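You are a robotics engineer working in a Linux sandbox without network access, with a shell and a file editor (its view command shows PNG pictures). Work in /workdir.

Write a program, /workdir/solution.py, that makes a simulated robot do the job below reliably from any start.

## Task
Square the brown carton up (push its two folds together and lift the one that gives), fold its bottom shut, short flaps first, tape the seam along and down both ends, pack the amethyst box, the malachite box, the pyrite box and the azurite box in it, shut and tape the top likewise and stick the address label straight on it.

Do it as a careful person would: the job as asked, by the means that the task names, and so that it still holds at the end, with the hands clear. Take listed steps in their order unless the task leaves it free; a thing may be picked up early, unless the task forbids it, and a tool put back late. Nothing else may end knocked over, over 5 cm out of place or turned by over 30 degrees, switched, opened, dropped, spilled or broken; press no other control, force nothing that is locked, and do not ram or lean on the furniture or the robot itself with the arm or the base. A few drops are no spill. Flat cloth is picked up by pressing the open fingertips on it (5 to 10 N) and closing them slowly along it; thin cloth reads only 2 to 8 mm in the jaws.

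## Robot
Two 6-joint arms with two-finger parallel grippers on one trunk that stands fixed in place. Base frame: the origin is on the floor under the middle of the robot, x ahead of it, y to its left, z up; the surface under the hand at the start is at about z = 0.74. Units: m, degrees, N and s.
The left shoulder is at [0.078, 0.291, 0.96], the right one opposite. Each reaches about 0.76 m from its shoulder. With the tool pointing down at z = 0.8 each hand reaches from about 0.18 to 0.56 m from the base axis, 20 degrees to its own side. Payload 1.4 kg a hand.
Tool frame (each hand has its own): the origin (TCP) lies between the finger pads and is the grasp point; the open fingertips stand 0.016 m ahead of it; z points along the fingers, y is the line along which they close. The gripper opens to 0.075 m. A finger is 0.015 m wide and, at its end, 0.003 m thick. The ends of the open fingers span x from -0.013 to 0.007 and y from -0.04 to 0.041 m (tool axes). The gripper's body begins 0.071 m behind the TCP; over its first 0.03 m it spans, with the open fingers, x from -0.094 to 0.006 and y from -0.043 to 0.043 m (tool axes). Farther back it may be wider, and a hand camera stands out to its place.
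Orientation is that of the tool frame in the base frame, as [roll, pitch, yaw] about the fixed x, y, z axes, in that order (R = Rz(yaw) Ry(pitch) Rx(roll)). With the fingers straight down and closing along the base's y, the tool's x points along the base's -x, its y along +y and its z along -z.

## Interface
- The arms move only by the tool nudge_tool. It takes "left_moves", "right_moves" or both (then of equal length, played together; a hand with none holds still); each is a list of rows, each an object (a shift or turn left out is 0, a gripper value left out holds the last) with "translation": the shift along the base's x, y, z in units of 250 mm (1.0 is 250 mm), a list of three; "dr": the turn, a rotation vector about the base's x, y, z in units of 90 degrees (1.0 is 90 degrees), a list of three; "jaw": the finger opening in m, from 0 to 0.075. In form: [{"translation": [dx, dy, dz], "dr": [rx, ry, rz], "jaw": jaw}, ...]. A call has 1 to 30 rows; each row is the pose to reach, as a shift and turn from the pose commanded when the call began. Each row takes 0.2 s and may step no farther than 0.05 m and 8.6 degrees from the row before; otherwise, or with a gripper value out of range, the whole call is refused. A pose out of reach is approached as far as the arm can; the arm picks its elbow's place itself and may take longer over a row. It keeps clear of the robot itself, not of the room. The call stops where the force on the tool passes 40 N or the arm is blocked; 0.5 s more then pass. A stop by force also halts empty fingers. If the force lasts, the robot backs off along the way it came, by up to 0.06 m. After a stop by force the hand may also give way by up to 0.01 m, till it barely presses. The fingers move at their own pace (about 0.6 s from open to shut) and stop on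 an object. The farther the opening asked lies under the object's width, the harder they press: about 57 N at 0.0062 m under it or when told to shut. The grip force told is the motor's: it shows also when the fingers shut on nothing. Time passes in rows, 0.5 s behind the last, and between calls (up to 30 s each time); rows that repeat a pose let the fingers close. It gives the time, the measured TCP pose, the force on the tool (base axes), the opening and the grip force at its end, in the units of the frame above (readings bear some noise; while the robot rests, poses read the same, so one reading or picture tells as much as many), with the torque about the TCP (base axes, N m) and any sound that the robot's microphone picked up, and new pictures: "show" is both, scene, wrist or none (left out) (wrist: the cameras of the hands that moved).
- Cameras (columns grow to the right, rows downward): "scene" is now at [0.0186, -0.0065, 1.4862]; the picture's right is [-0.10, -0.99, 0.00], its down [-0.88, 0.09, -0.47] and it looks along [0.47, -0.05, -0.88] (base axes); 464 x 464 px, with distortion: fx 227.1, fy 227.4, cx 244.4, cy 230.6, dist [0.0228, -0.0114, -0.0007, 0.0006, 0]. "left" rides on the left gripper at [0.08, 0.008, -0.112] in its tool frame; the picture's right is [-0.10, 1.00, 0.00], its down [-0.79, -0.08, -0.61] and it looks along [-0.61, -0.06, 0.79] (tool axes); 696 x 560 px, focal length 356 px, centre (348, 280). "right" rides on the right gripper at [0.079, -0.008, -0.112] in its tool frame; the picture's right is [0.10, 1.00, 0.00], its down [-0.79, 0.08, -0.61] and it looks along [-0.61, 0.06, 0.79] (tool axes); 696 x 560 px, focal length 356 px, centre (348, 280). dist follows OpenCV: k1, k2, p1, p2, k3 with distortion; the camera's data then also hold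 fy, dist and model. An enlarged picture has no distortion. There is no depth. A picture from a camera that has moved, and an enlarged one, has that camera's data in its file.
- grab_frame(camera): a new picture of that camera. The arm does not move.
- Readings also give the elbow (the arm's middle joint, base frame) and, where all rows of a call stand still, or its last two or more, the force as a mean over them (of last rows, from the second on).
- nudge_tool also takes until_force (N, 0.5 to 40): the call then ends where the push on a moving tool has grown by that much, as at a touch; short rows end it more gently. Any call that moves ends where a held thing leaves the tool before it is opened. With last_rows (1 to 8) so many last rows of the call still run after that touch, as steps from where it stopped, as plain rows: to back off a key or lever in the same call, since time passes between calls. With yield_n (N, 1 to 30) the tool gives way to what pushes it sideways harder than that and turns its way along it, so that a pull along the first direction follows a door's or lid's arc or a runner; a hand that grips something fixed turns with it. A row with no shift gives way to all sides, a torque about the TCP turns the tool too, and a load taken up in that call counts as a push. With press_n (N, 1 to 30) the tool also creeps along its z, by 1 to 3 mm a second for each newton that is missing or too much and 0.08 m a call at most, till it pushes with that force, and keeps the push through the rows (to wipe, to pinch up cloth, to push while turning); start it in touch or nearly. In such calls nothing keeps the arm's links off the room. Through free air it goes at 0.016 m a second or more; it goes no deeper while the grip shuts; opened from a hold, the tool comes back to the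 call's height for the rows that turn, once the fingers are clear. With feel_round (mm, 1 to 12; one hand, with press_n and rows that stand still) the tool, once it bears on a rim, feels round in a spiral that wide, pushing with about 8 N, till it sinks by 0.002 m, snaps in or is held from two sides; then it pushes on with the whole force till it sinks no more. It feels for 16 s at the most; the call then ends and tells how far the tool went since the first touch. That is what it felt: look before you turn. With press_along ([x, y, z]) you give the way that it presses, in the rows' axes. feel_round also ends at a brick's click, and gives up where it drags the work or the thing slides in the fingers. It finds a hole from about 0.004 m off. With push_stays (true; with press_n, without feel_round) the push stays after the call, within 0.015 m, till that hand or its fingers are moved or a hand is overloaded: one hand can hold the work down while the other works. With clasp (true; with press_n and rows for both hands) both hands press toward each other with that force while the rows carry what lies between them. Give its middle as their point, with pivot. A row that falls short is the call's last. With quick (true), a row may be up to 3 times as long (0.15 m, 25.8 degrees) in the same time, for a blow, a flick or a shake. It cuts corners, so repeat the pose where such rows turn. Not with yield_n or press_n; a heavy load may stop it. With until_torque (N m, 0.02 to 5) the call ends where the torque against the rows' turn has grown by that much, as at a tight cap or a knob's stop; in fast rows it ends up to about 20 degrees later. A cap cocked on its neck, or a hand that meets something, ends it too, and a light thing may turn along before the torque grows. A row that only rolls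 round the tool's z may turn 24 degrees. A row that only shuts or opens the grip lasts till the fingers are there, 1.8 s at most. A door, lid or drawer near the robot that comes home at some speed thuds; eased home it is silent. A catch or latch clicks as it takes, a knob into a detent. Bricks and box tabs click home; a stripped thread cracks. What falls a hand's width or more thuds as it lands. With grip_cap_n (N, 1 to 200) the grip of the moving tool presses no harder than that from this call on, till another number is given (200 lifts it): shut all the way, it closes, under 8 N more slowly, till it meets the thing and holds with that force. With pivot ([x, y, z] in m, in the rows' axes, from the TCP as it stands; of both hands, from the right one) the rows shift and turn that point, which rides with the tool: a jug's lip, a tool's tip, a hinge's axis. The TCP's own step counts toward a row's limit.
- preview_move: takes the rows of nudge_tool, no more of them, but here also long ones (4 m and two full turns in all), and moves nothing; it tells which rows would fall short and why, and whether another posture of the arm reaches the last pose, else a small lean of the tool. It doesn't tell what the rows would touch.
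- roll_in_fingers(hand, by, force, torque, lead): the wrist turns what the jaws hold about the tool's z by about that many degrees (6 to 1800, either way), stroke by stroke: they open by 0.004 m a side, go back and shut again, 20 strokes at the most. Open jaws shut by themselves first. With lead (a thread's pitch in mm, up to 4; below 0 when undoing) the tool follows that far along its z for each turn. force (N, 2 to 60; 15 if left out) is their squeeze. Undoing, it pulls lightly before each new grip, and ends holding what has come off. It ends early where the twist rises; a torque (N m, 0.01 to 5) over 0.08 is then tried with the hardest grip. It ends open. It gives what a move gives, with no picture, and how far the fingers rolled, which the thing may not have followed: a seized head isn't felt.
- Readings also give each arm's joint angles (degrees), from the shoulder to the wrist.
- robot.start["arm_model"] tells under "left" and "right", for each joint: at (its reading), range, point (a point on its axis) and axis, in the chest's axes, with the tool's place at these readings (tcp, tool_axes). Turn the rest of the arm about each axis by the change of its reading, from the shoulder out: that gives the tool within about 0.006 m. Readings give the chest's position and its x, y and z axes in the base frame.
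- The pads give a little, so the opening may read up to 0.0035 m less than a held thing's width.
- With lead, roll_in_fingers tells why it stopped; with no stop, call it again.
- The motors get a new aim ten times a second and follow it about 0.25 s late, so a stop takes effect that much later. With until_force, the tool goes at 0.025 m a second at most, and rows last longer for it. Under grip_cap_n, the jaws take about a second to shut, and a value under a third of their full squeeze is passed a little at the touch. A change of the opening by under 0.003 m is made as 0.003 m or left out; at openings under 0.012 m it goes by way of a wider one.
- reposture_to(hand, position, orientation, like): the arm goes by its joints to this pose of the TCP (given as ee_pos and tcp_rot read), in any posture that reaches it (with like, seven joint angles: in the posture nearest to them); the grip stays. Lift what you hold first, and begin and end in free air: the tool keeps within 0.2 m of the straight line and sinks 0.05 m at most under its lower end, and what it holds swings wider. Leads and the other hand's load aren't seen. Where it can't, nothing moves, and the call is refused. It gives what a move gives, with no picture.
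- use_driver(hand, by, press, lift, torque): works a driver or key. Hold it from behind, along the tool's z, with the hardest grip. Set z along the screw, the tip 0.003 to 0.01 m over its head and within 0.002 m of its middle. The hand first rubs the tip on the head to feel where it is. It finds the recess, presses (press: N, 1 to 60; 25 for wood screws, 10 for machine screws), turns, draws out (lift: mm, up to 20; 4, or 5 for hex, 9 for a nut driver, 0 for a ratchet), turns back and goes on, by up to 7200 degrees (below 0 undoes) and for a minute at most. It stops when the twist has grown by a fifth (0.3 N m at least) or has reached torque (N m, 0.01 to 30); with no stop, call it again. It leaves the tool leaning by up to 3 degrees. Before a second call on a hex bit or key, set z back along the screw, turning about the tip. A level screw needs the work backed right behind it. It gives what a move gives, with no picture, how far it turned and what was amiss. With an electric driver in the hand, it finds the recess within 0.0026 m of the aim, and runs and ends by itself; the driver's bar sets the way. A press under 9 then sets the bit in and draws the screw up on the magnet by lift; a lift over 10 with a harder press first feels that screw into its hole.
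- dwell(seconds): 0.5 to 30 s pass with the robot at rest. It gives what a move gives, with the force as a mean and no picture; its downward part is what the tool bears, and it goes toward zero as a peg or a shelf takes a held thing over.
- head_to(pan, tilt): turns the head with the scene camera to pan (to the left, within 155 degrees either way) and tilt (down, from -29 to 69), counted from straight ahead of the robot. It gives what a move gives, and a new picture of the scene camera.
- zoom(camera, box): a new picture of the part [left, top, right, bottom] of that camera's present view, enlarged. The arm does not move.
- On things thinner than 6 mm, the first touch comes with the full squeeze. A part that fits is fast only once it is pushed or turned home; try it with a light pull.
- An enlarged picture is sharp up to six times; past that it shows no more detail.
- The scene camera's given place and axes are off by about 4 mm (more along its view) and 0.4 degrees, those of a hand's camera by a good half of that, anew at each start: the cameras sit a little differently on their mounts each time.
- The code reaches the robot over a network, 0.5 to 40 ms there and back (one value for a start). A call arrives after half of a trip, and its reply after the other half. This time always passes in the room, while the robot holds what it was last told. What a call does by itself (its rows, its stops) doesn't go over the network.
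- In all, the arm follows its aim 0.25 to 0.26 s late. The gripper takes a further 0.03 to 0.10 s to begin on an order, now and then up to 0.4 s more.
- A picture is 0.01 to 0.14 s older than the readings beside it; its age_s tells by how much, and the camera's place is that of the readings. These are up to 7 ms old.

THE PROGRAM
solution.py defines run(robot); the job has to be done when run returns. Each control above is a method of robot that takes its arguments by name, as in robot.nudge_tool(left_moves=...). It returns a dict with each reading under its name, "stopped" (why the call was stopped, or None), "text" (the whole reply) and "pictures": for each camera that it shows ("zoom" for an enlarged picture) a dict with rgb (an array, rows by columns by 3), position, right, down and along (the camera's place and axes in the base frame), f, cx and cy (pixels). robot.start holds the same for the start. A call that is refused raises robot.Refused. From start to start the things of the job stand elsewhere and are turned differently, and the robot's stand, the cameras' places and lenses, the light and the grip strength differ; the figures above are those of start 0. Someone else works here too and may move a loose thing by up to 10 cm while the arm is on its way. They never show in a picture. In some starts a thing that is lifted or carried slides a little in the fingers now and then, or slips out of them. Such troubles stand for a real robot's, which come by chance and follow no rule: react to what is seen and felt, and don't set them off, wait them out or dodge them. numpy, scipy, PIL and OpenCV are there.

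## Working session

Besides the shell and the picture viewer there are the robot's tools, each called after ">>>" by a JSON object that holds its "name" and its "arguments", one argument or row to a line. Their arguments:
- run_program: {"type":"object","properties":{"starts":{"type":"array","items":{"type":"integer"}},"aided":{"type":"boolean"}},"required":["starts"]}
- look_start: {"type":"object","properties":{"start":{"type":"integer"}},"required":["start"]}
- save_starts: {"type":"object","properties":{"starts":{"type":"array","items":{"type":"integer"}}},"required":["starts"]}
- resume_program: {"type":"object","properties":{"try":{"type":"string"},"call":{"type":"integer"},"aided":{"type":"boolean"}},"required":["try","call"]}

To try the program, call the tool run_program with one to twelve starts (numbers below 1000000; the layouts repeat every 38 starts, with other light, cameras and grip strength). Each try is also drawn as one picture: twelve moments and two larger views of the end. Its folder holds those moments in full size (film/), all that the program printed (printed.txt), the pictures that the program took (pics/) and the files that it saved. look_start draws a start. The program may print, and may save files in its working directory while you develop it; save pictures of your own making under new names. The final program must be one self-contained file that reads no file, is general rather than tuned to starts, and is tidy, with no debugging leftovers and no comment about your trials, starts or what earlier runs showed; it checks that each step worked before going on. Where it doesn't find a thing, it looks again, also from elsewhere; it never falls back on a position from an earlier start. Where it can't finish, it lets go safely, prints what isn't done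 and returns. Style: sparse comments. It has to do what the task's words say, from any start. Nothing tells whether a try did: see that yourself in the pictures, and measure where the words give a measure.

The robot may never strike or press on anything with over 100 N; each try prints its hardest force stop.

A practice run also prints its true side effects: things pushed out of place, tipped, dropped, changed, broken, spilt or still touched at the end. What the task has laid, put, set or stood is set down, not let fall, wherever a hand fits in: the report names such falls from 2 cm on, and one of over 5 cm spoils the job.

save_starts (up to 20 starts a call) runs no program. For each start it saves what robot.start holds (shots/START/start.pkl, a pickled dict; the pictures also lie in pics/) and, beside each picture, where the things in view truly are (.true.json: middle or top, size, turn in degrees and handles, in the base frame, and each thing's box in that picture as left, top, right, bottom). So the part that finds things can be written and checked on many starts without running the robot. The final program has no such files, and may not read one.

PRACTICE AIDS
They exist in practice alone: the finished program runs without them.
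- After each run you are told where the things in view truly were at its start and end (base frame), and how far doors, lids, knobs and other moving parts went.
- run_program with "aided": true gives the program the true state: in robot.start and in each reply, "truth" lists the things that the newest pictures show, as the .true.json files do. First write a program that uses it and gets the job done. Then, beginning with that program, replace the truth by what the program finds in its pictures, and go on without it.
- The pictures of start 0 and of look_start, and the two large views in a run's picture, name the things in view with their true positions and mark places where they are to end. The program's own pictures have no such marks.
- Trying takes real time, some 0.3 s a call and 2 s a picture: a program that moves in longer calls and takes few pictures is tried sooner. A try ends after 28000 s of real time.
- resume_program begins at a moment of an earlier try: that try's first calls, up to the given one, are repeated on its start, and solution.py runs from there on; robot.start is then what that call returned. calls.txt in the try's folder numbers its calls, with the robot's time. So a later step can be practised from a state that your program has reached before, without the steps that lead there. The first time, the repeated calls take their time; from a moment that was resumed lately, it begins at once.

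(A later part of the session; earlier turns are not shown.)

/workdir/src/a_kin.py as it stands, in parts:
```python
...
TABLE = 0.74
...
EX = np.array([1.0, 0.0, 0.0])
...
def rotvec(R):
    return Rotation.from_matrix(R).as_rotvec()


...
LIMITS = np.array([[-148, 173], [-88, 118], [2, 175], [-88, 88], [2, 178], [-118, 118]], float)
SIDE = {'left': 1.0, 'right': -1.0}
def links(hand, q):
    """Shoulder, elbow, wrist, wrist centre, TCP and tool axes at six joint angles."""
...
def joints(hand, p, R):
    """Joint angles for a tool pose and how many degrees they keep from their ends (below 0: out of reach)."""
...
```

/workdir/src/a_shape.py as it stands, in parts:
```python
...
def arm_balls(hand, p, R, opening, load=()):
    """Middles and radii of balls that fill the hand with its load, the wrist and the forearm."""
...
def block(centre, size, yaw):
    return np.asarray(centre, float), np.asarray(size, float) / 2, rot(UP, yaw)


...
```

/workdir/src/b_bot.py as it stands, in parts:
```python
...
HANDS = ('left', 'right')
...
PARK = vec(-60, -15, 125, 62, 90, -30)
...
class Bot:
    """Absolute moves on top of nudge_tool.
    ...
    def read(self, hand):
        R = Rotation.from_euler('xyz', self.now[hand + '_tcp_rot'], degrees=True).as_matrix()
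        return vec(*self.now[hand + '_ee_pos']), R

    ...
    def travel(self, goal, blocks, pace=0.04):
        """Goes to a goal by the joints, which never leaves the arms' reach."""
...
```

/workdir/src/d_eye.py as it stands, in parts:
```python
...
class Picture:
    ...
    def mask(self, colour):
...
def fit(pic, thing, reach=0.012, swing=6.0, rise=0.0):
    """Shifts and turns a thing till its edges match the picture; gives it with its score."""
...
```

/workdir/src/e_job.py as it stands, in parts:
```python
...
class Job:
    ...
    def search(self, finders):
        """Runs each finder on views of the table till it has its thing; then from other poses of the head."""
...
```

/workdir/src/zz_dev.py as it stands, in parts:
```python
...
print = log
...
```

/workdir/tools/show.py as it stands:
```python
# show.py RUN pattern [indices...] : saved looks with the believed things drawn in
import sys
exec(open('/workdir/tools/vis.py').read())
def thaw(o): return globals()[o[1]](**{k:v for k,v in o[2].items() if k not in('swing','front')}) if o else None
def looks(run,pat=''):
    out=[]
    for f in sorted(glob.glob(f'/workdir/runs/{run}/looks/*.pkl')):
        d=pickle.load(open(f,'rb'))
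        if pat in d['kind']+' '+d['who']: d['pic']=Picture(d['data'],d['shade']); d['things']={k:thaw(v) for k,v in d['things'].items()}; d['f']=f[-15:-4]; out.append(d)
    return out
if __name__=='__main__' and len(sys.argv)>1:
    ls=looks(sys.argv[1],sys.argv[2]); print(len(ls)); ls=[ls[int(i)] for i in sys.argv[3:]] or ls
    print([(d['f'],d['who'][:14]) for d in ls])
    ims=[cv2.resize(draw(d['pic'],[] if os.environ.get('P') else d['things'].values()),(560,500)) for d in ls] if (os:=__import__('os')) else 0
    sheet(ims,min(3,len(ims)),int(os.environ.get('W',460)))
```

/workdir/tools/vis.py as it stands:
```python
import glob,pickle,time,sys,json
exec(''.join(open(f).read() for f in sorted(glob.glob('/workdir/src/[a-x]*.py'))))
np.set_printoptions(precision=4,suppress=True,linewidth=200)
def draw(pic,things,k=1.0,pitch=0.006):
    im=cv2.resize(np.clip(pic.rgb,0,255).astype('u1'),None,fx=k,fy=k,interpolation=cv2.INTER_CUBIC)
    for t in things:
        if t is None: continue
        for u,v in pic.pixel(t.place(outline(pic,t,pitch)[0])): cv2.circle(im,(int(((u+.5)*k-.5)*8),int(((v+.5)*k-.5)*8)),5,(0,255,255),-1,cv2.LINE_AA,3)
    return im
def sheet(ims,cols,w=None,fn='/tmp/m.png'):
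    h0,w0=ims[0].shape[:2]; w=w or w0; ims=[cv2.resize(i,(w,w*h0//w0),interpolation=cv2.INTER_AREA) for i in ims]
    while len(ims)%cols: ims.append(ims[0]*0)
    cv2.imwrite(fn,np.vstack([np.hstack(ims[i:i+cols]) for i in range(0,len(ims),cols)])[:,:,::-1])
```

```bash
cd /workdir && awk '$1>=1013 && $1<1050' runs/093_start14/moves.txt | cut -c1-130; echo; awk '$1>=238 && $1<400' runs/093_start33/moves.txt | cut -c1-110 | grep -n -B7 -A4 -E "thud|w0 .*R|draw_back" | grep -v "draw_back" | head -70; for r in 7 10 17; do echo $r; grep -m1 -B5 draw_back runs/093_start$r/moves.txt | cut -c1-120; done
```

```text
1013 travel<travel<park<fold_long_f l[134 485 926] e[3 -3 -5] w20 r[135 -484 938] e[-1 2 8] w20   y94 t90 W90 B?/?/?/? T?/?/?/? 
1014 travel<travel<park<tape_end l[134 485 926] e[4 -3 -5] w20   y94 t90 W90 B?/?/?/? T?/?/?/? 
1018 travel<travel<take_gun<tape_en r[459 -580 820] e[-4 1 5] w60   y94 t90 W90 B?/?/?/? T?/?/?/? 
1018 settle<take_gun<tape_end r[465 -582 815] e[1 -1 1] w60   y94 t90 W90 B?/?/?/? T?/?/?/? 
1020 take_gun<tape_end r[467 -574 769] e[2 -2 2] w60   y94 t90 W90 B90/?/?/? T98/?/?/? 
1020 settle<take_gun<tape_end r[466 -570 766] e[2 2 -1] w60   y94 t90 W90 B90/?/?/? T98/?/?/? 
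1022 take_gun<tape_end r[468 -570 743] e[3 2 1] w60   y94 t90 W90 B90/?/?/? T98/?/?/? 
1024 grip<take_gun<tape_end r[469 -570 744] e[4 2 2] w22   y94 t90 W90 B90/?/?/? T98/?/?/? 
1025 take_gun<tape_end r[467 -565 767] e[-10 4 -27] w22 R[404 218 -55]  y94 t90 W90 B90/?/?/? T98/?/?/? 
1031 travel<travel<stroke<tape_end r[423 -330 1082] e[-4 1 -41] w22 R[211 5 49] C[396 -72 790] y94 t90 W90 B90/?/90/? T98/100/44/4
1033 stroke<tape_end r[427 -290 1022] e[1 1 -23] w23 R[174 26 -11] C[396 -72 790] y94 t90 W90 B90/?/90/? T98/100/44/45 
1034 travel<travel<stroke<tape_end l[138 486 928] e[0 0 0] w75 R[175 36 -1] C[394 -42 790] y97 t90 W90 B90/?/90/? T98/100/44/45 
1034 draw_back<try_to<let_go_safely l[139 486 932] e[1 0 -1] w75  C[394 -42 790] y97 t90 W90 B90/?/90/90 T98/100/44/45 
1036 draw_back<try_to<let_go_safely l[135 480 980] e[1 1 -3] w75  C[394 -42 790] y97 t90 W90 B90/?/90/90 T98/100/44/45 
1037 draw_back<try_to<let_go_safely l[133 480 1021] e[-2 1 -1] w75  C[394 -42 790] y97 t90 W90 B90/?/90/90 T98/100/44/45 
1038 draw_back<try_to<let_go_safely r[429 -291 1033] e[-0 -1 -4] w0  C[394 -42 790] y97 t90 W90 B90/?/90/90 T98/100/44/45 
1041 travel<travel<park<try_to<let_ l[128 491 933] e[-3 3 2] w75 r[138 -488 927] e[1 -1 -4] w0   y97 t90 W? B?/?/?/? T?/?/?/? 
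1042 settle<try_to<let_go_safely<re l[130 487 930] e[-1 -1 -1] w75 r[136 -486 930] e[-0 1 -1] w0   y97 t90 W? B?/?/?/? T?/?/?/? 
1043 travel<travel<park<look_round< l[130 487 930] e[-1 -1 -1] w75 r[136 -486 930] e[-0 1 -1] w0   y97 t90 W? B?/?/?/? T?/?/?/? 
1048 draw_back<try_to<let_go_safely l[129 484 932] e[-0 -3 -3] w75   y97 t90 W? B?/?/?/? T?/?/?/? 

44-324 travel<travel<park<stroke<tape l[152 499 933] e[2 -1 2] w35 R[35 7 25] C[402 -72 859] y-92 t90 W87 B101/10
45-327 stroke<tape_end r[426 -87 1126] e[5 2 27] w22 R[-29 7 24] C[401 -72 859] y-92 t90 W87 B101/102/89/91 T?/?/
46-330 stroke<tape_end r[426 -104 1167] e[-3 2 -34] w22 R[-19 8 67] C[401 -72 859] y-92 t90 W87 B101/102/89/91 T?
47-332 stroke<tape_end r[420 -326 1174] e[-4 0 -40] w22 R[204 9 74] C[401 -72 859] y-92 t90 W? B101/102/89/91 T?/
48-338 travel<travel<put_gun<tape_end r[500 -489 783] e[-16 -2 -23] w22 R[304 270 -109] C[401 -72 859] y-92 t90 W
49-340 put_gun<tape_end r[508 -491 760] e[7 -2 5] w22 R[305 277 -126] C[401 -72 859] y-92 t90 W? B?/102/?/91 T?/-
50-342 grip<put_gun<tape_end r[509 -492 760] e[8 -2 6] w60  C[401 -72 859] y-92 t90 W? B?/102/?/91 T?/-0/?/2 
56-351 travel<travel<park<try_to<let_ l[149 497 934] e[-0 -3 3] w35 r[154 -486 929] e[2 -3 -2] w60   y-92 t90 W? 
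57-352 settle<try_to<let_go_safely<re l[149 500 931] e[-0 -0 1] w35 r[150 -483 931] e[-2 2 -0] w60   y-92 t90 W? 
58-356 travel<travel<park<look_round< l[149 500 931] e[-0 -0 0] w35 r[150 -483 931] e[-2 2 -0] w60   y-92 t90 W? 
59-357 travel<travel<park<tape_end l[149 500 931] e[-0 -0 0] w35   y-92 t90 W? B?/102/?/? T?/-0/?/? 
60-361 travel<travel<take_gun<tape_en r[508 -480 816] e[-5 3 1] w60  C[401 -72 859] y-92 t90 W? B?/102/89/91 T?/-
61-362 settle<take_gun<tape_end r[514 -483 815] e[1 -1 0] w60  C[401 -72 859] y-92 t90 W? B?/102/89/91 T?/-0/?/2 
62-363 take_gun<tape_end r[515 -492 776] e[1 2 -1] w60  C[401 -72 859] y-92 t90 W? B?/102/?/91 T?/-0/?/2 
63-364 settle<take_gun<tape_end r[515 -497 777] e[1 -2 0] w60  C[401 -72 859] y-92 t90 W? B?/102/?/91 T?/-0/?/2 
64-365 take_gun<tape_end r[515 -497 754] e[2 -2 2] w60  C[401 -72 859] y-92 t90 W? B?/102/?/91 T?/-0/?/2 
65-367 grip<take_gun<tape_end r[515 -497 753] e[2 -3 1] w22  C[401 -72 859] y-92 t90 W? B?/102/?/91 T?/-0/?/2 
66-368 take_gun<tape_end r[515 -496 778] e[-13 -4 -25] w22 R[303 277 -114] C[401 -72 859] y-92 t90 W? B?/102/?/91
67:372 travel<travel<stroke<tape_end r[508 -390 1064] e[0 0 0] w0 R[141 86 65] C[401 -72 859] y-92 t90 W? B101/10
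72-379 travel<travel<park<try_to<let_ l[150 501 933] e[1 1 2] w35 r[154 -486 932] e[1 -1 1] w0   y-92 t90 W? B?/1
73-383 travel<travel<park<look_round< l[150 501 932] e[1 1 2] w35 r[153 -486 932] e[1 -1 1] w0   y-92 t90 W? B?/1
74-385 travel<travel<park<tape_end l[150 501 932] e[1 0 2] w35   y-92 t90 W? B?/102/?/? T?/-0/?/? 
75-389 travel<travel<take_gun<move_gu r[659 -411 822] e[-0 -2 4] w60  C[401 -72 859] y-92 t90 W? B?/102/89/91 T?/
7
67 settle<take_box<clear_boxes<co r[631 -43 794] e[2 -0 -1] w68  C[460 -134 746] W2 B0/-0/0/0 T?/-0/?/0 
68 take_box<clear_boxes<come_to_f r[640 -47 769] e[1 -3 0] w68  C[460 -134 746] W2 B0/-0/0/0 T?/-0/?/0 
69 settle<take_box<clear_boxes<co r[642 -42 770] e[2 1 0] w68  C[460 -134 746] W2 B0/-0/0/0 T?/-0/?/0 
72 grip<take_box<clear_boxes<come r[643 -43 770] e[3 0 1] w52  C[460 -134 746] W2 B0/-0/0/0 T?/-0/?/0 
75 take_box<clear_boxes<come_to_f r[619 -45 813] e[0 0 0] w21  C[460 -134 746] W2 B0/-0/0/0 T?/-0/?/0 
76 draw_back<try_to<let_go_safely l[143 489 934] e[-1 -1 -1] w66  C[460 -134 746] W2 B0/-0/0/0 T?/-0/?/0 
10
36 take_box<clear_boxes<come_to_f l[529 67 767] e[1 -1 4] w68  C[487 -209 746] y-83 t0 W2 B0/?/0/0 T0/?/0/0 
36 settle<take_box<clear_boxes<co l[528 68 764] e[-0 -1 0] w68  C[487 -209 746] y-83 t0 W2 B0/?/0/0 T0/?/0/0 
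40 grip<take_box<clear_boxes<come l[528 68 762] e[-1 -0 -2] w48  C[487 -209 746] y-83 t0 W2 B0/?/0/0 T0/?/0/0 
41 take_box<clear_boxes<come_to_f l[516 72 802] e[-6 2 -15] w48  C[487 -209 746] y-83 t0 W2 B0/?/0/0 T0/?/0/0 
44 travel<travel<put_box<clear_bo l[514 98 855] e[0 0 0] w16  C[487 -209 746] y-83 t0 W2 B0/?/0/0 T0/?/0/0 
45 draw_back<try_to<let_go_safely l[514 98 856] e[-0 1 -4] w0  C[487 -209 746] y-83 t0 W2 B0/?/0/0 T0/?/0/0 
17
39 take_box<clear_boxes<come_to_f r[355 223 766] e[1 1 4] w68  C[316 -57 746] y-67 t0 W2 B0/?/0/? T0/?/0/0 
40 settle<take_box<clear_boxes<co r[355 224 766] e[1 2 4] w68  C[316 -57 746] y-67 t0 W2 B0/?/0/? T0/?/0/0 
43 grip<take_box<clear_boxes<come r[356 224 767] e[2 2 5] w52  C[316 -57 746] y-67 t0 W2 B0/?/0/? T0/?/0/0 
44 take_box<clear_boxes<come_to_f r[348 208 798] e[-2 -3 -17] w49  C[316 -57 746] y-67 t0 W2 B0/?/0/0 T0/?/0/0 
47 travel<travel<put_box<clear_bo r[419 153 832] e[0 0 0] w29  C[316 -57 746] y-67 t0 W2 B0/?/0/? T0/?/0/0 
48 draw_back<try_to<let_go_safely l[149 483 934] e[-1 -1 -2] w0  C[316 -57 746] y-67 t0 W2 B0/?/0/? T0/?/0/0 
```

View /workdir/runs/093_start14/film.png

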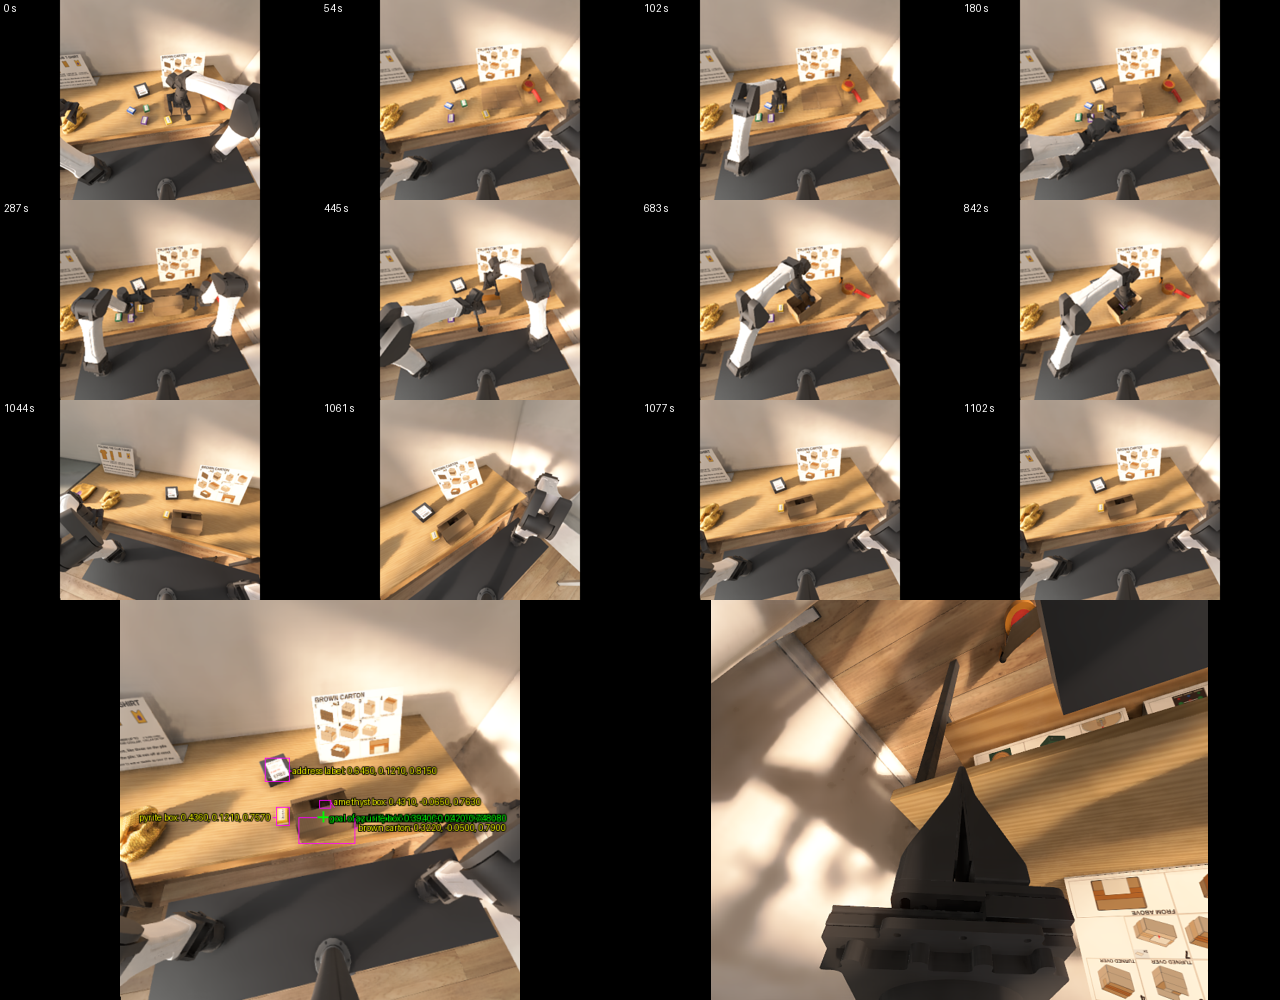

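```bash
cd /workdir && awk '/^== 10/,/^== 11/' runs/093_start14/log.txt | cut -c1-140; awk '$1>=76 && $1<135' runs/093_start7/moves.txt | grep -v -E "draw_back|park|settle" | cut -c1-80; cat > /tmp/q.py <<'E'
import sys; sys.argv=sys.argv[:1]
exec(open('/workdir/tools/show.py').read())
ims=[]
l=looks('093_start10','search'); print([d['f'] for d in l][-14:])
d=l[-11]; ims.append(d['pic'].rgb.astype('u1')); ims.append((np.dstack([d['pic'].mask('pyrite')]*3)*255).astype('u1'))
l=looks('093_start5','lay_label'); print([d['f']+d['who'][:12] for d in l])
ims+= [l[1]['pic'].rgb.astype('u1'),l[3]['pic'].rgb.astype('u1')]
l=looks('093_start21','lay_label'); print([d['f']+d['who'][:12] for d in l])
ims+= [l[1]['pic'].rgb.astype('u1'),l[3]['pic'].rgb.astype('u1')]
sheet(ims,3,460)
E
python3 /tmp/q.py
```

```text
== 10 pack t=631.2
  636 see hover<take_by_ends<straigh up[390 -69] y-0 s0 sc0.62 err[4 -1] C[397 -70 790] y89 t90 W90 B98/99/?/? T1/-0/1/1
  645 see straighten<pack up[384 -68] y29 s0 sc0.57 err[2 0] C[392 -70 790] y119 t90 W90 B98/99/?/? T1/-0/1/1
  649 see look_round<pack up[384 -69] y29 s0 sc0.59 err  y119 t90 W? B?/?/?/? T?/?/1/?
   stow 0.48 [-8 -3 8] 2
   at [-37 -22 788]
   at [-37 -24 781]
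   in azu[-38 25 769]y-1
  688 see pack up[384 -69] y29 s0 sc0.59 err  y119 t90 W? B?/?/?/? T?/?/1/?
   stow 0.49 [-7 -3 9] 1
   at [-38 50 795]
   at [-37 29 791]
   in mal[-33 -32 780]y-5 azu[-37 25 769]y1
  726 see pack up[379 -69] y31 s0 sc0.57 err  y121 t90 W? B?/?/?/? T?/?/0/?
   stow 0.44 [-13 4 0] 1
   at [36 -23 792]
   at [35 -23 781]
   in ame[37 19 766]y-1 mal[-34 -24 768]y-1 azu[-37 28 767]y-1
  768 see pack up[378 -69] y32 s0 sc0.56 err  y121 t90 W? B?/?/?/? T?/?/0/?
   stow 0.45 [-13 5 0] 1
   at [29 46 835]
  808 see stow<pack up[379 -69] y32 s0 sc0.56 err  y121 t90 W? B?/?/?/? T?/?/-1/?
   stow 0.42 [-14 4 2] 1
   at [30 47 834]
  833 see stow<pack up[379 -69] y32 s0 sc0.56 err  y121 t90 W? B?/?/?/? T?/?/-1/?
   stow 0.44 [-15 5 0] 1
   at [29 46 835]
  858 see stow<pack up[378 -70] y31 s0 sc0.56 err  y121 t90 W? B?/?/?/? T?/?/-1/?
  TROUBLE: a box does not go into the carton
  883 see recognise<recover up[378 -70] y32 s0 sc0.56 err  y121 t90 W? B?/?/?/? T?/?/-1/?
  884 see look_round<recover up[378 -69] y32 s0 sc0.55 err  y121 t90 W? B?/?/?/? T?/?/-1/?
  885 see look_round<pack up[378 -70] y32 s0 sc0.55 err  y121 t90 W? B?/?/?/? T?/?/-1/?
== 11 fold_short_flaps t=885.0
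83 travel<travel<put_box<try_to<l r[616 -40 821] e[-2 2 1] w0  C[460 -134 746] W
106 travel<travel<take_box<clear_b r[591 -44 818] e[-4 1 2] w75  C[460 -134 746]
108 take_box<clear_boxes<come_to_f r[614 -34 796] e[4 -2 1] w75  C[460 -134 746]
110 take_box<clear_boxes<come_to_f r[625 -18 795] e[10 5 25] w75  C[460 -134 746
117 grip<take_box<clear_boxes<come r[624 -12 787] e[8 11 17] w0  C[460 -134 746]
119 grip<take_box<clear_boxes<come r[626 -15 779] e[10 8 9] w75  C[460 -134 746]
131 travel<travel<put_box<try_to<l r[608 -45 796] e[-10 -3 -23] w75  C[460 -134 
['00256.4_056', '00256.4_057', '00256.4_058', '00279.3_060', '00279.3_061', '00279.3_062', '00281.0_063', '00281.0_064', '00281.0_065', '00281.0_066', '00282.8_067', '00282.8_068', '00282.8_069', '00282.8_070']
['01163.8_104see_carton<l', '01165.5_105lay_label<st', '01207.0_113see_carton<l', '01208.7_114lay_label<st', '01249.6_122see_carton<l', '01251.3_123lay_label<st', '01292.4_131see_carton<l', '01294.3_132lay_label<st', '01335.1_140see_carton<l', '01336.8_141lay_label<st']
['01244.2_119see_carton<l', '01245.1_120lay_label<st', '01280.6_128see_carton<l', '01281.5_129lay_label<st']
```

View /tmp/m.png

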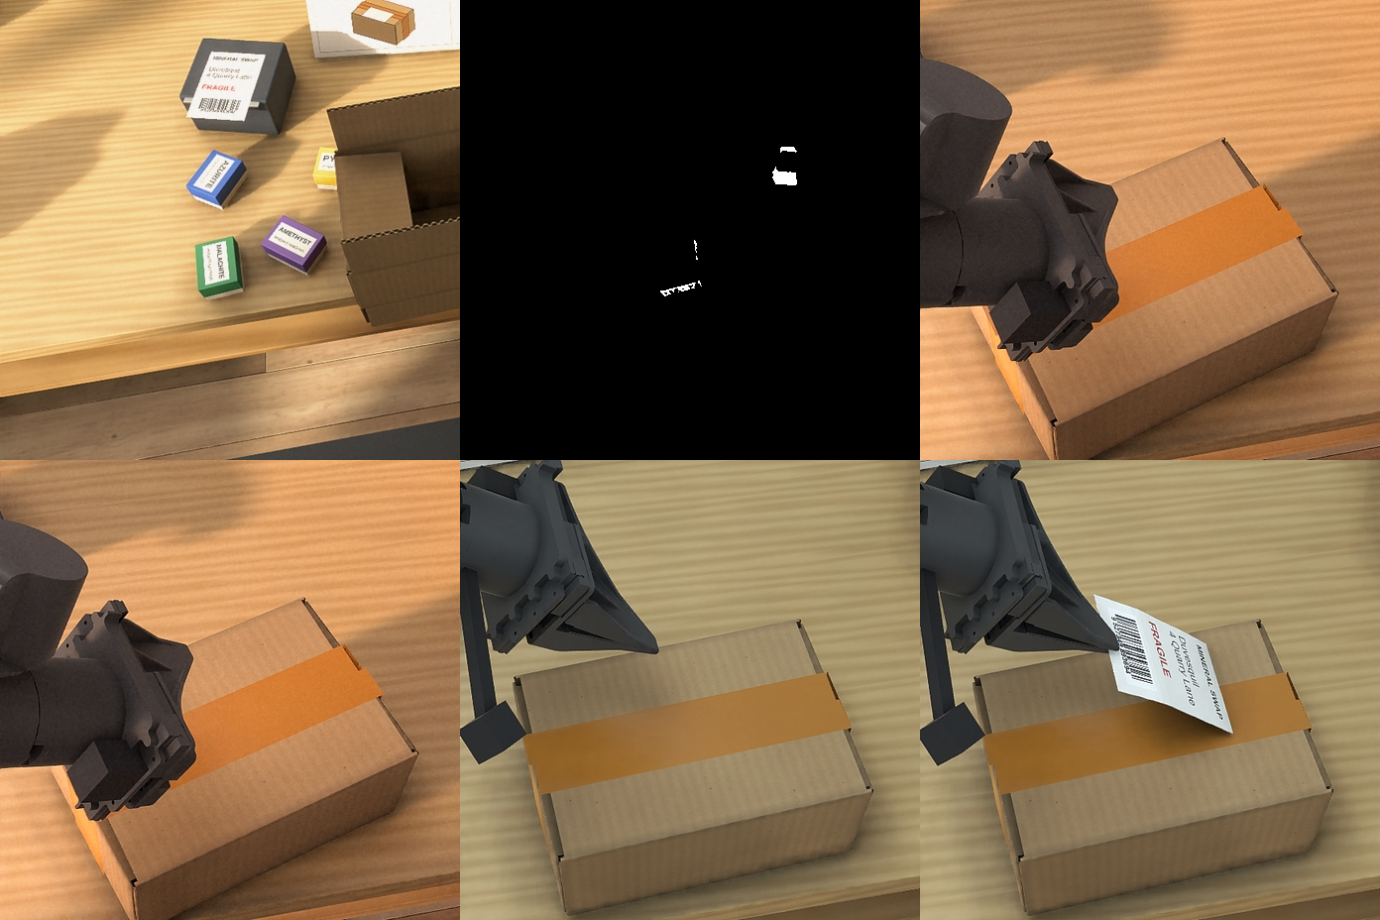

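```bash
cd /workdir && for r in 5 21 2 8 33 34; do echo "# $r"; grep -E "cam|offsets" runs/093_start$r/log.txt | cut -c1-60 | tr '\n' ' '; awk '/^== 16/,/^== 17/' runs/093_start$r/log.txt | grep -E "plan|label|twist|stuck" | grep -v see | tr '\n' ';' | cut -c1-330; echo; grep -B2 -A1 "grip<take_label" runs/093_start$r/moves.txt | head -9 | cut -c1-70; done; cat > /tmp/q.py <<'E'
import sys; sys.argv=sys.argv[:1]
exec(open('/workdir/tools/show.py').read())
ims=[]
for r,i in ((5,0),(21,0),(21,1),(8,0)):
    d=looks(f'093_start{r}','left look_from')[-1] if 0 else [d for d in looks(f'093_start{r}','take_label') if d['kind']=='left'][i]
    s,sc=fit(d['pic'],d['things']['label'],0.018,10,0.014); ims.append(draw(d['pic'],[s]))
sheet(ims,2,690)
E
python3 /tmp/q.py
```

```text
# 5
  cam [0 6] flat [402 -237] -23 False spot [370 -110] edge 0   offsets [-1 -4 0] [-1 10 0] == 16 stick_label t=1124.2;   plan [340 -110 0] 20 -1;   label 0.8 [-15 9 13] 2;  TROUBLE: the label is not in the fingers;   plan [340 -110 0] 20 -1;   label 0.8 [-14 9 12] 2;  TROUBLE: the label is not in the fingers;   plan [340 -110 0] 20 -1;   label 0.81 [-15 9 13] 2;  TROUBLE: the label is not in the fingers;   plan [340 -

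1151 settle<take_label<stick_label l[492 80 828] e[-1 0 -0] w30  C[345
1153 take_label<stick_label l[519 88 834] e[-1 2 5] w30  C[345 -102 83
1154 grip<take_label<stick_label l[519 88 834] e[-1 1 5] w0  C[345 -10
1159 take_label<stick_label l[413 62 927] e[1 3 -1] w0  C[345 -102 790
--
1194 settle<take_label<stick_label l[495 79 830] e[1 -0 2] w30  C[345 
1196 take_label<stick_label l[520 86 834] e[-0 0 6] w30  C[345 -102 83
1198 grip<take_label<stick_label l[522 87 835] e[1 1 7] w0  C[345 -102
1202 take_label<stick_label l[414 61 928] e[1 2 0] w0  C[345 -102 790]
# 21
  cam [3 5] flat [468 -204] -7 False spot [390 -120] edge 0.   offsets [8 2 0] [-3 9 0] == 16 stick_label t=1225.5;   plan [389 -116 0] 3 1;   label 0.73 [-25 14 20] 1;  TROUBLE: the label is not in the fingers;   plan [390 -116 0] 3 1;   label 0.81 [-9 12 12] 1;   twist -2.1;   stuck ('[22 -13 27]', -90);

1233 settle<take_label<stick_label l[549 154 838] e[2 -0 2] w30  C[394
1234 take_label<stick_label l[572 139 840] e[2 1 4] w30  C[394 -110 79
1236 grip<take_label<stick_label l[572 139 840] e[3 2 4] w0  C[394 -11
1240 take_label<stick_label l[481 202 935] e[1 -2 -1] w0  C[394 -110 7
--
1269 settle<take_label<stick_label l[564 150 831] e[2 -1 3] w30  C[394
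1270 take_label<stick_label l[584 136 836] e[-1 1 7] w30  C[394 -110 7
1272 grip<take_label<stick_label l[588 134 845] e[2 -1 16] w0  C[394 -
1277 take_label<stick_label l[496 199 930] e[0 -2 2] w0  C[394 -110 79
# 2
  cam [-9 -6] flat [520 -68] 3 False spot [450 -40] edge 0.3   offsets [-6 -4 0] [-14 3 0] == 16 stick_label t=1104.0;   plan [451 -39 0] 3 1;   label 0.82 [-6 2 2] 1;   twist -2.2;   stuck ('[16 -5 27]', -92);

1112 settle<take_label<stick_label l[610 258 819] e[1 -0 1] w30  C[443
1113 take_label<stick_label l[636 250 819] e[-0 0 1] w30  C[443 -42 79
1115 grip<take_label<stick_label l[640 252 832] e[4 2 13] w0  C[443 -4
1119 take_label<stick_label l[531 280 916] e[2 -1 -2] w0  C[443 -42 79
# 8
  cam [-8 -3] flat [470 -224] -38 False spot [400 -70] edge    offsets [-6 -7 0] [-7 -1 0] == 16 stick_label t=1125.8;   plan [398 -72 0] 2 1;   label 0.77 [3 8 4] 3;   twist -2.8;   stuck ('[16 4 27]', -90);

1134 settle<take_label<stick_label l[589 154 821] e[0 -2 0] w30  C[394
1136 take_label<stick_label l[618 154 821] e[1 -0 0] w30  C[393 -75 83
1137 grip<take_label<stick_label l[625 152 837] e[7 -2 16] w0  C[394 -
1142 take_label<stick_label l[508 165 917] e[2 1 -3] w0  C[394 -75 790
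# 33
  cam [-5 -3] flat [486 -151] 0 False spot [400 -70] edge 0.   offsets [-6 -15 0] [-9 -1 0] == 16 stick_label t=1344.5;   plan [397 -69 0] -4 1;   label 0.71 [-1 12 23] 5;   twist -2.4;   stuck ('[25 -9 27]', 90);

1352 settle<take_label<stick_label l[544 177 839] e[1 -1 -0] w30  C[39
1353 take_label<stick_label l[569 178 840] e[-2 -3 1] w30  C[393 -73 7
1355 grip<take_label<stick_label l[577 173 858] e[6 -7 18] w0  C[393 -
1359 take_label<stick_label l[461 168 939] e[1 -2 -1] w0  C[393 -73 79
# 34
  cam [-4 1] flat [481 -299] 15 False spot [440 -70] edge 0.   offsets [-6 -7 0] [-4 3 0] == 16 stick_label t=1051.9;   plan [440 -120 0] 0 1;   label 0.73 [-8 -1 15] 0;   twist 3.9;   stuck ('[23 -6 27]', 90);

1079 take_label<stick_label l[584 3 832] e[2 -1 -0] w30  C[437 -113 83
1080 take_label<stick_label l[612 -1 835] e[3 -2 4] w30  C[437 -113 83
1082 grip<take_label<stick_label l[616 -6 851] e[6 -7 19] w0  C[437 -1
1086 take_label<stick_label l[504 11 929] e[5 -1 -3] w0  C[437 -113 79
```

View /tmp/m.png

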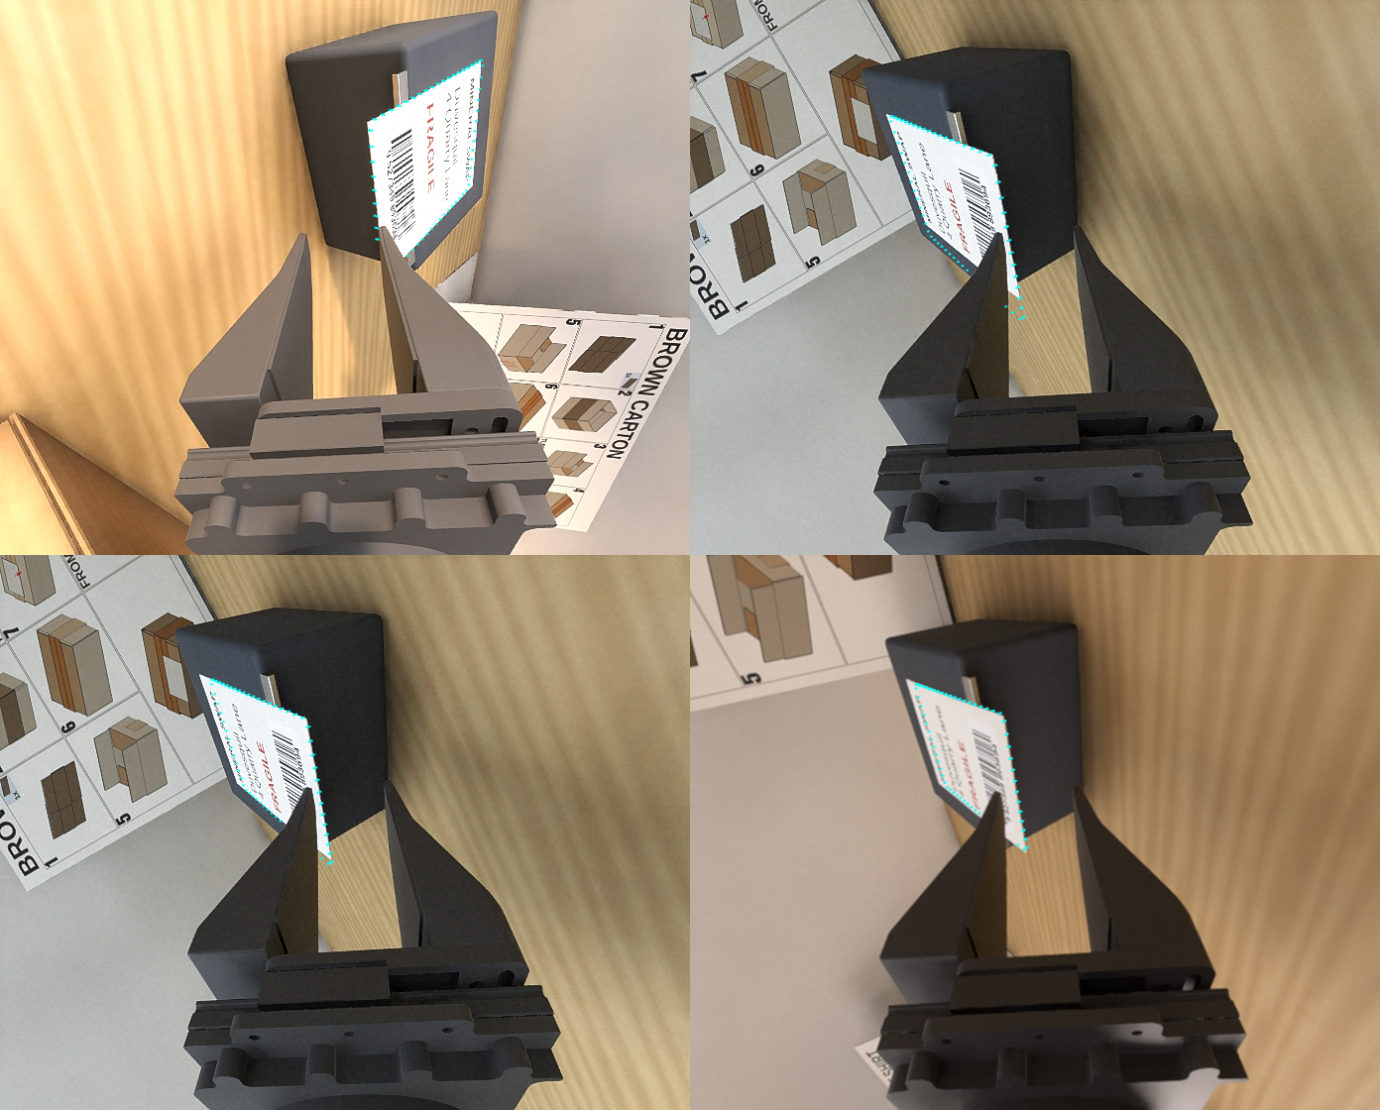

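```bash
cd /workdir && for r in 2 5 8 21 33 34; do awk '/^== 10/,/^== 11/' runs/093_start$r/log.txt | grep -E "^   (at|in|stow)" | tail -4 | tr '\n' ' '; echo; done; awk '$1>=768 && $1<808' runs/093_start14/moves.txt | cut -c1-150 | tail -12; cat > /tmp/q.py <<'E'
import sys; sys.argv=sys.argv[:1]
exec(open('/workdir/tools/show.py').read())
l=looks('093_start14','stow'); print([d['f']+d['kind'] for d in l])
ims=[cv2.resize(l[i]['pic'].rgb.astype('u1'),(560,480)) for i in (4,6,7)]
d=looks('093_start14','see_carton<look_round')[-1]; ims.append(cv2.resize(d['pic'].rgb.astype('u1'),(560,480)))
l=[d for d in looks('093_start7','') if 80<float(d['f'][:7])<112]; print([d['f']+d['who'][:10] for d in l])
ims+=[cv2.resize(draw(d['pic'],[d['things'].get('pyrite')]),(560,480)) for d in l[-2:]]
sheet(ims,3,460)
E
python3 /tmp/q.py
```

```text
   stow 0.52 [-2 3 5] 2    at [37 50 790]    at [37 28 781]    in ame[39 20 767]y1 mal[-33 -30 770]y-3 pyr[-33 22 767]y-3 azu[37 -30 770]y0 
   stow 0.51 [-9 7 6] 4    at [38 51 789]    at [37 31 784]    in ame[-34 27 764]y0 mal[38 21 763]y0 pyr[36 -33 764]y1 azu[-35 -27 763]y0 
   stow 0.47 [-2 0 3] 2    at [36 51 787]    at [37 32 782]    in ame[37 19 763]y0 mal[-35 -27 764]y0 pyr[36 -34 764]y2 azu[-35 22 763]y0 
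   stow 0.47 [-5 -5 5] 1    at [38 49 791]    at [37 29 783]    in ame[39 -26 765]y0 mal[-37 23 765]y-2 pyr[38 27 766]y1 azu[-35 -31 767]y-1 
   stow 0.5 [-3 -8 14] -2    at [36 50 791]    at [39 31 783]    in ame[-34 22 763]y1 mal[36 21 764]y-1 pyr[-34 -28 763]y1 azu[35 -32 764]y5 
   stow 0.5 [-1 -6 14] -4    at [36 54 792]    at [44 31 790]    in ame[-37 27 764]y1 mal[39 24 764]y1 pyr[34 -32 771]y0 azu[-35 -26 764]y1 
777 take_box<pack l[425 121 793] e[2 2 2] w68  C[386 -70 790] y121 t90 W? B94/95/91/90 T?/-0/?/1 
778 settle<take_box<pack l[424 120 790] e[0 1 -1] w68  C[386 -70 790] y121 t90 W? B94/95/91/90 T?/-0/?/1 
779 take_box<pack l[424 120 762] e[1 0 -1] w68  C[386 -70 790] y121 t90 W? B94/95/91/90 T?/-0/?/1 
782 grip<take_box<pack l[422 121 759] e[-1 1 -4] w46  C[386 -70 790] y121 t90 W? B94/95/91/90 T?/-0/?/1 
784 take_box<pack l[420 123 805] e[-4 4 -13] w46  C[386 -70 790] y121 t90 W? B?/95/91/90 T?/-0/0/1 
793 travel<travel<stow<pack l[374 -50 946] e[-5 2 -8] w46  C[386 -70 790] y121 t90 W90 B?/95/?/90 T1/-0/0/1 
793 travel<travel<stow<pack l[374 -50 946] e[-5 2 -8] w46  C[386 -70 790] y121 t90 W90 B?/95/?/90 T1/-0/0/1 
793 settle<stow<pack l[380 -53 954] e[1 -1 -0] w46  C[386 -70 790] y121 t90 W90 B?/95/?/90 T1/-0/0/1 
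796 stow<pack l[368 -15 853] e[2 -3 4] w46  C[386 -70 790] y121 t90 W? B?/95/91/90 T1/-0/0/1 
797 settle<stow<pack l[365 -13 848] e[-1 -1 -1] w46  C[386 -70 790] y121 t90 W? B?/95/91/90 T1/-0/0/1 
799 stow<pack l[362 -20 829] e[-4 -8 46] w46  C[386 -70 790] y121 t90 W? B94/94/91/90 T?/-0/-1/1 
803 rise<stow<pack l[365 -53 943] e[0 2 -11] w46  C[386 -70 790] y121 t90 W90 B?/94/?/90 T1/-0/-1/1 
['00670.4_060left', '00683.2_061left', '00708.3_064left', '00721.0_065left', '00750.3_068left', '00762.7_069left', '00793.4_072left', '00808.2_073scene', '00818.3_074left', '00833.0_075scene', '00843.4_076left', '00858.1_077scene']
['00089.7_014search<loo', '00089.7_015search<loo', '00089.7_016search<loo', '00089.7_017find<look_', '00098.5_018plan_move<', '00106.3_019take_box<c']
```

View /tmp/m.png

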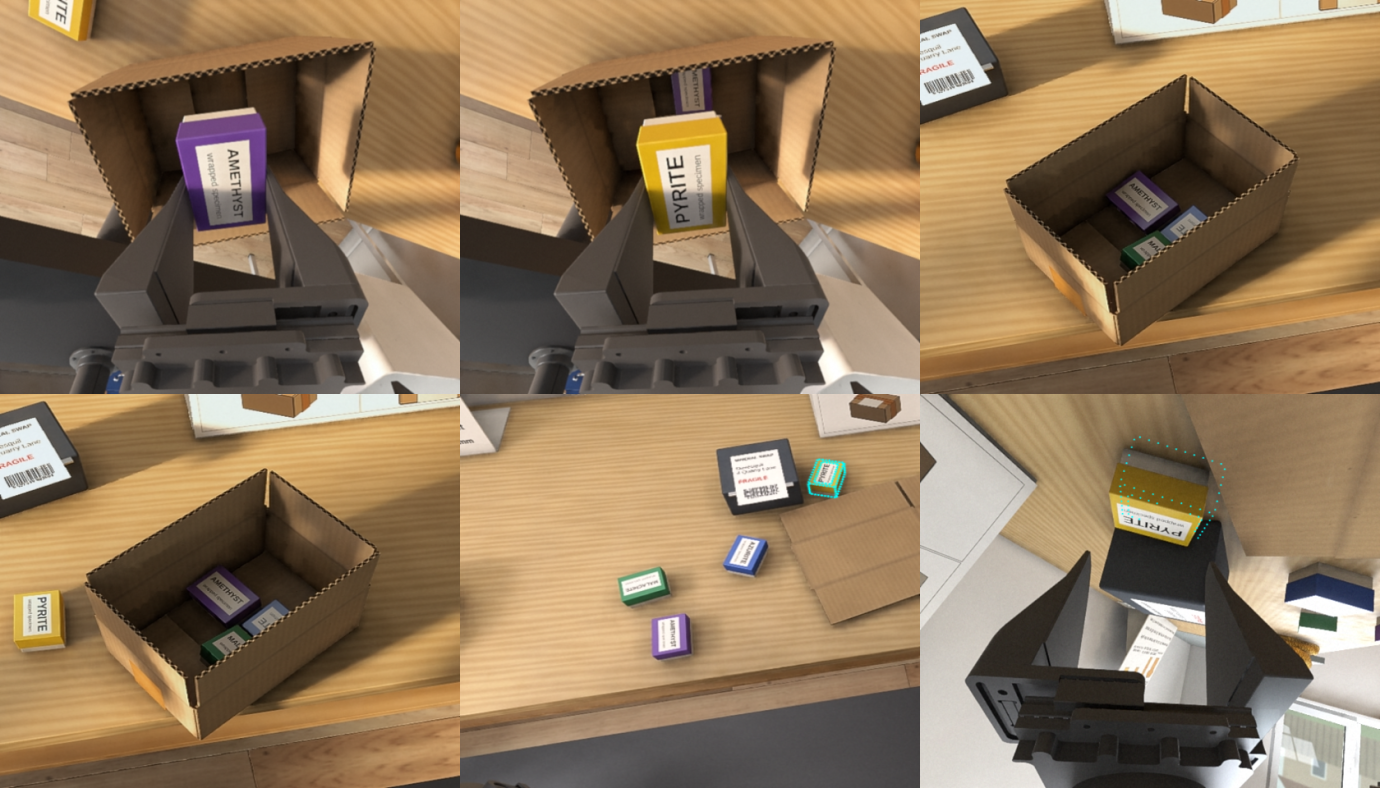

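```bash
cd /workdir && python3 - <<'E'
import glob,re
for f in sorted(glob.glob('runs/09[0-3]_start*/moves.txt')):
    L=open(f).read().splitlines(); out=[]
    for i,l in enumerate(L[:-3]):
        if 'grip<take_box' in l:
            w=lambda l,h:(re.search(h+r'\[[^\]]*\] e\[[^\]]*\] w(\d+)',l) or [0,'?'])[1]
            h='l' if ' l[' in l else 'r'
            if w(l,h) in('75','68'): continue
            out.append(h+'/'.join(w(x,h) for x in L[i:i+3]))
    print(f[5:-10],*out)
E
```

```text
090_start20 l62/62/62 l46/46/46 l46/46/46 l46/46/46 l46/46/46 l46/46/46
090_start25 l62/62/62
090_start4 l65/65/65 l45/45/45 l46/46/46 l46/46/46 l46/46/46
090_start8 l46/46/46 l45/14/0 l45/45/45
091_start4
092_start10 l48/48/48
092_start14 l46/46/46 l46/46/46
092_start2 l62/62/62 l46/46/46 l46/46/46 l45/45/45 l46/46/46
092_start21 l46/46/46 l46/46/46 l46/46/46 l46/46/46 l46/46/46
092_start25 l62/62/62 l46/46/46 l46/46/46 l46/46/46 l46/46/46
092_start33 l66/66/66
092_start7 l46/46/46 r62/62/62
092_start8 l46/46/46 l45/45/45
093_start0 l46/46/46
093_start10 l48/48/16
093_start14 l46/46/46 l46/46/46 l46/46/46 l46/46/46 l46/46/46 l46/46/46 l46/46/46
093_start17 r52/49/29 l63/63/63
093_start2 l62/62/62 l46/46/46 l45/45/45 l45/45/45 l45/45/45
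093_start21 l46/46/46 l62/62/62 l45/45/45 l46/46/46 l46/46/46 l46/46/46
093_start25 l62/62/62
093_start33 l66/66/66 l46/46/46 l46/46/46 l46/46/46 l45/45/45
093_start34 l46/46/46 l46/46/46 l46/46/46 l46/46/46 l46/46/46
093_start5 l46/46/46 l45/45/45 l46/46/46 l46/46/46 l45/45/45
093_start7 l46/46/46 r52/21/? r0/75/? r0/75/? r0/74/? r74/?/? l52/52/50
093_start8 l45/45/45 l45/45/45 l45/45/45 l45/45/45 l45/45/45 l46/46/46
```

```bash
cd /workdir && cat > /tmp/probe.py <<'E'

import pickle
def run(robot):
    bot = Bot(robot); r = np.random.default_rng(1); out = []
    bot.travel({h: (*links(h, PARK)[4:], None) for h in HANDS}, [block((0.55, 0, TABLE), (0.7, 1.4, 0.2), 0)])
    while len(out) < 500:
        h = HANDS[len(out) % 2]
        q = r.uniform(LIMITS[:, 0] + 4, LIMITS[:, 1] - 4); p, R = links(h, q)[4:]
        if not (0.13 < p[0] < 0.3 and -0.15 < p[1] * SIDE[h] < 0.3 and 0.745 < p[2] < 1.0 and R[2, 2] < -0.15 and abs(q[0]) < 100): continue
        poses = [(p + EX * d, R) for d in np.arange(0.16, -0.041, -0.008)]
        poses = [P for P in poses if joints(h, *P)[1] > 2]
        if len(poses) < 18 or arm_balls(h, *poses[-1], 0.04)[0][:, 0].min() > 0.14: continue
        jaw = float(r.choice([0.0, 0.075]))
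        p0, R0 = bot.aim[h]
        rows = [{'translation': ((p - p0) / 0.25).tolist(), 'dr': (rotvec(R @ R0.T) / (np.pi / 2)).tolist(), 'jaw': jaw} for p, R in poses]
        try: reply = robot.preview_move(**{h + '_moves': rows})['text']
        except robot.Refused as e: reply = 'REFUSED ' + str(e)
        out.append((h, jaw, poses, reply))
    pickle.dump(out, open('probe.pkl', 'wb'))
E
cat src/a_kin.py src/a_shape.py src/b_bot.py /tmp/probe.py > solution.py
```

```text
(no output)
```

>>> {"name": "run_program", "arguments": {
  "starts": [0],
  "aided": true
}}

```text
start 0: the program ran to its end; ended at 15 s after 501 calls; force stops 0; side effects: none; picture: runs/094_start0/film.png
truly, at the start (base frame, m): brown carton middle [0.355, -0.125, 0.742], turned -83.0 degrees; amethyst box middle [0.255, 0.045, 0.757], turned -91.0 degrees; brown carton inside top [0.313, -0.13, 0.813], turned -83.0 degrees; malachite box middle [0.302, 0.14, 0.757], turned 43.0 degrees; pyrite box middle [0.398, 0.086, 0.757], turned -17.0 degrees; azurite box middle [0.509, 0.182, 0.757], turned -46.0 degrees; address label middle [0.527, -0.007, 0.815], turned -74.0 degrees; brown carton left bottom flap middle [0.271, -0.1, 0.748], turned to 0.0 degrees (shut 90.0, open 0.0); brown carton left wall middle [0.351, -0.09, 0.748], turned to 2.0 degrees (shut 90.0, open 0.0); brown carton front bottom flap middle [0.272, -0.135, 0.742], turned to 0.0 degrees (shut 90.0, open 0.0); brown carton left top flap middle [0.43, -0.079, 0.748], turned to 0.0 degrees (shut 90.0, open 0.0); brown carton front top flap middle [0.438, -0.114, 0.742], turned to 0.0 degrees (shut 90.0, open 0.0); brown carton back bottom flap middle [0.29, -0.274, 0.751], turned to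 0.0 degrees (shut 90.0, open 0.0); brown carton back wall middle [0.373, -0.263, 0.751], turned to 178.0 degrees (shut 90.0, open 0.0); brown carton back top flap middle [0.457, -0.252, 0.751], turned to 0.0 degrees (shut 90.0, open 0.0); label feeder middle [0.552, 0.0, 0.777], turned -74.0 degrees
truly, at the end (base frame, m): brown carton middle [0.355, -0.125, 0.742], turned -83.0 degrees; amethyst box middle [0.255, 0.045, 0.757], turned -91.0 degrees; brown carton inside top [0.313, -0.13, 0.813], turned -83.0 degrees; malachite box middle [0.302, 0.14, 0.757], turned 43.0 degrees; pyrite box middle [0.398, 0.086, 0.757], turned -17.0 degrees; azurite box middle [0.509, 0.182, 0.757], turned -46.0 degrees; address label middle [0.527, -0.007, 0.815], turned -74.0 degrees; brown carton right bottom flap middle [0.299, -0.308, 0.744], turned to -0.0 degrees (shut 90.0, open 0.0); brown carton back bottom flap middle [0.29, -0.274, 0.751], turned to 0.0 degrees (shut 90.0, open 0.0); brown carton back wall middle [0.373, -0.263, 0.751], turned to 178.0 degrees (shut 90.0, open 0.0); brown carton front bottom flap middle [0.272, -0.135, 0.742], turned to 0.0 degrees (shut 90.0, open 0.0)
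truly, parts that move: brown carton left bottom flap turns from 90 (shut) to 0 (open) degrees: 0 at the start, 0 to 0 on the way, 0 at the end; brown carton left wall turns from 90 (shut) to 0 (open) degrees: 2 at the start, 2 to 2 on the way, 2 at the end; brown carton front bottom flap turns from 90 (shut) to 0 (open) degrees: 0 at the start, 0 to 0 on the way, 0 at the end; brown carton left top flap turns from 90 (shut) to 0 (open) degrees: 0 at the start, 0 to 0 on the way, 0 at the end; brown carton front top flap turns from 90 (shut) to 0 (open) degrees: 0 at the start, 0 to 0 on the way, 0 at the end; brown carton back bottom flap turns from 90 (shut) to 0 (open) degrees: 0 at the start, 0 to 0 on the way, 0 at the end; brown carton back wall turns from 90 (shut) to 0 (open) degrees: 178 at the start, 178 to 178 on the way, 178 at the end; brown carton back top flap turns from 90 (shut) to 0 (open) degrees: 0 at the start, 0 to 0 on the way, 0 at the end
```

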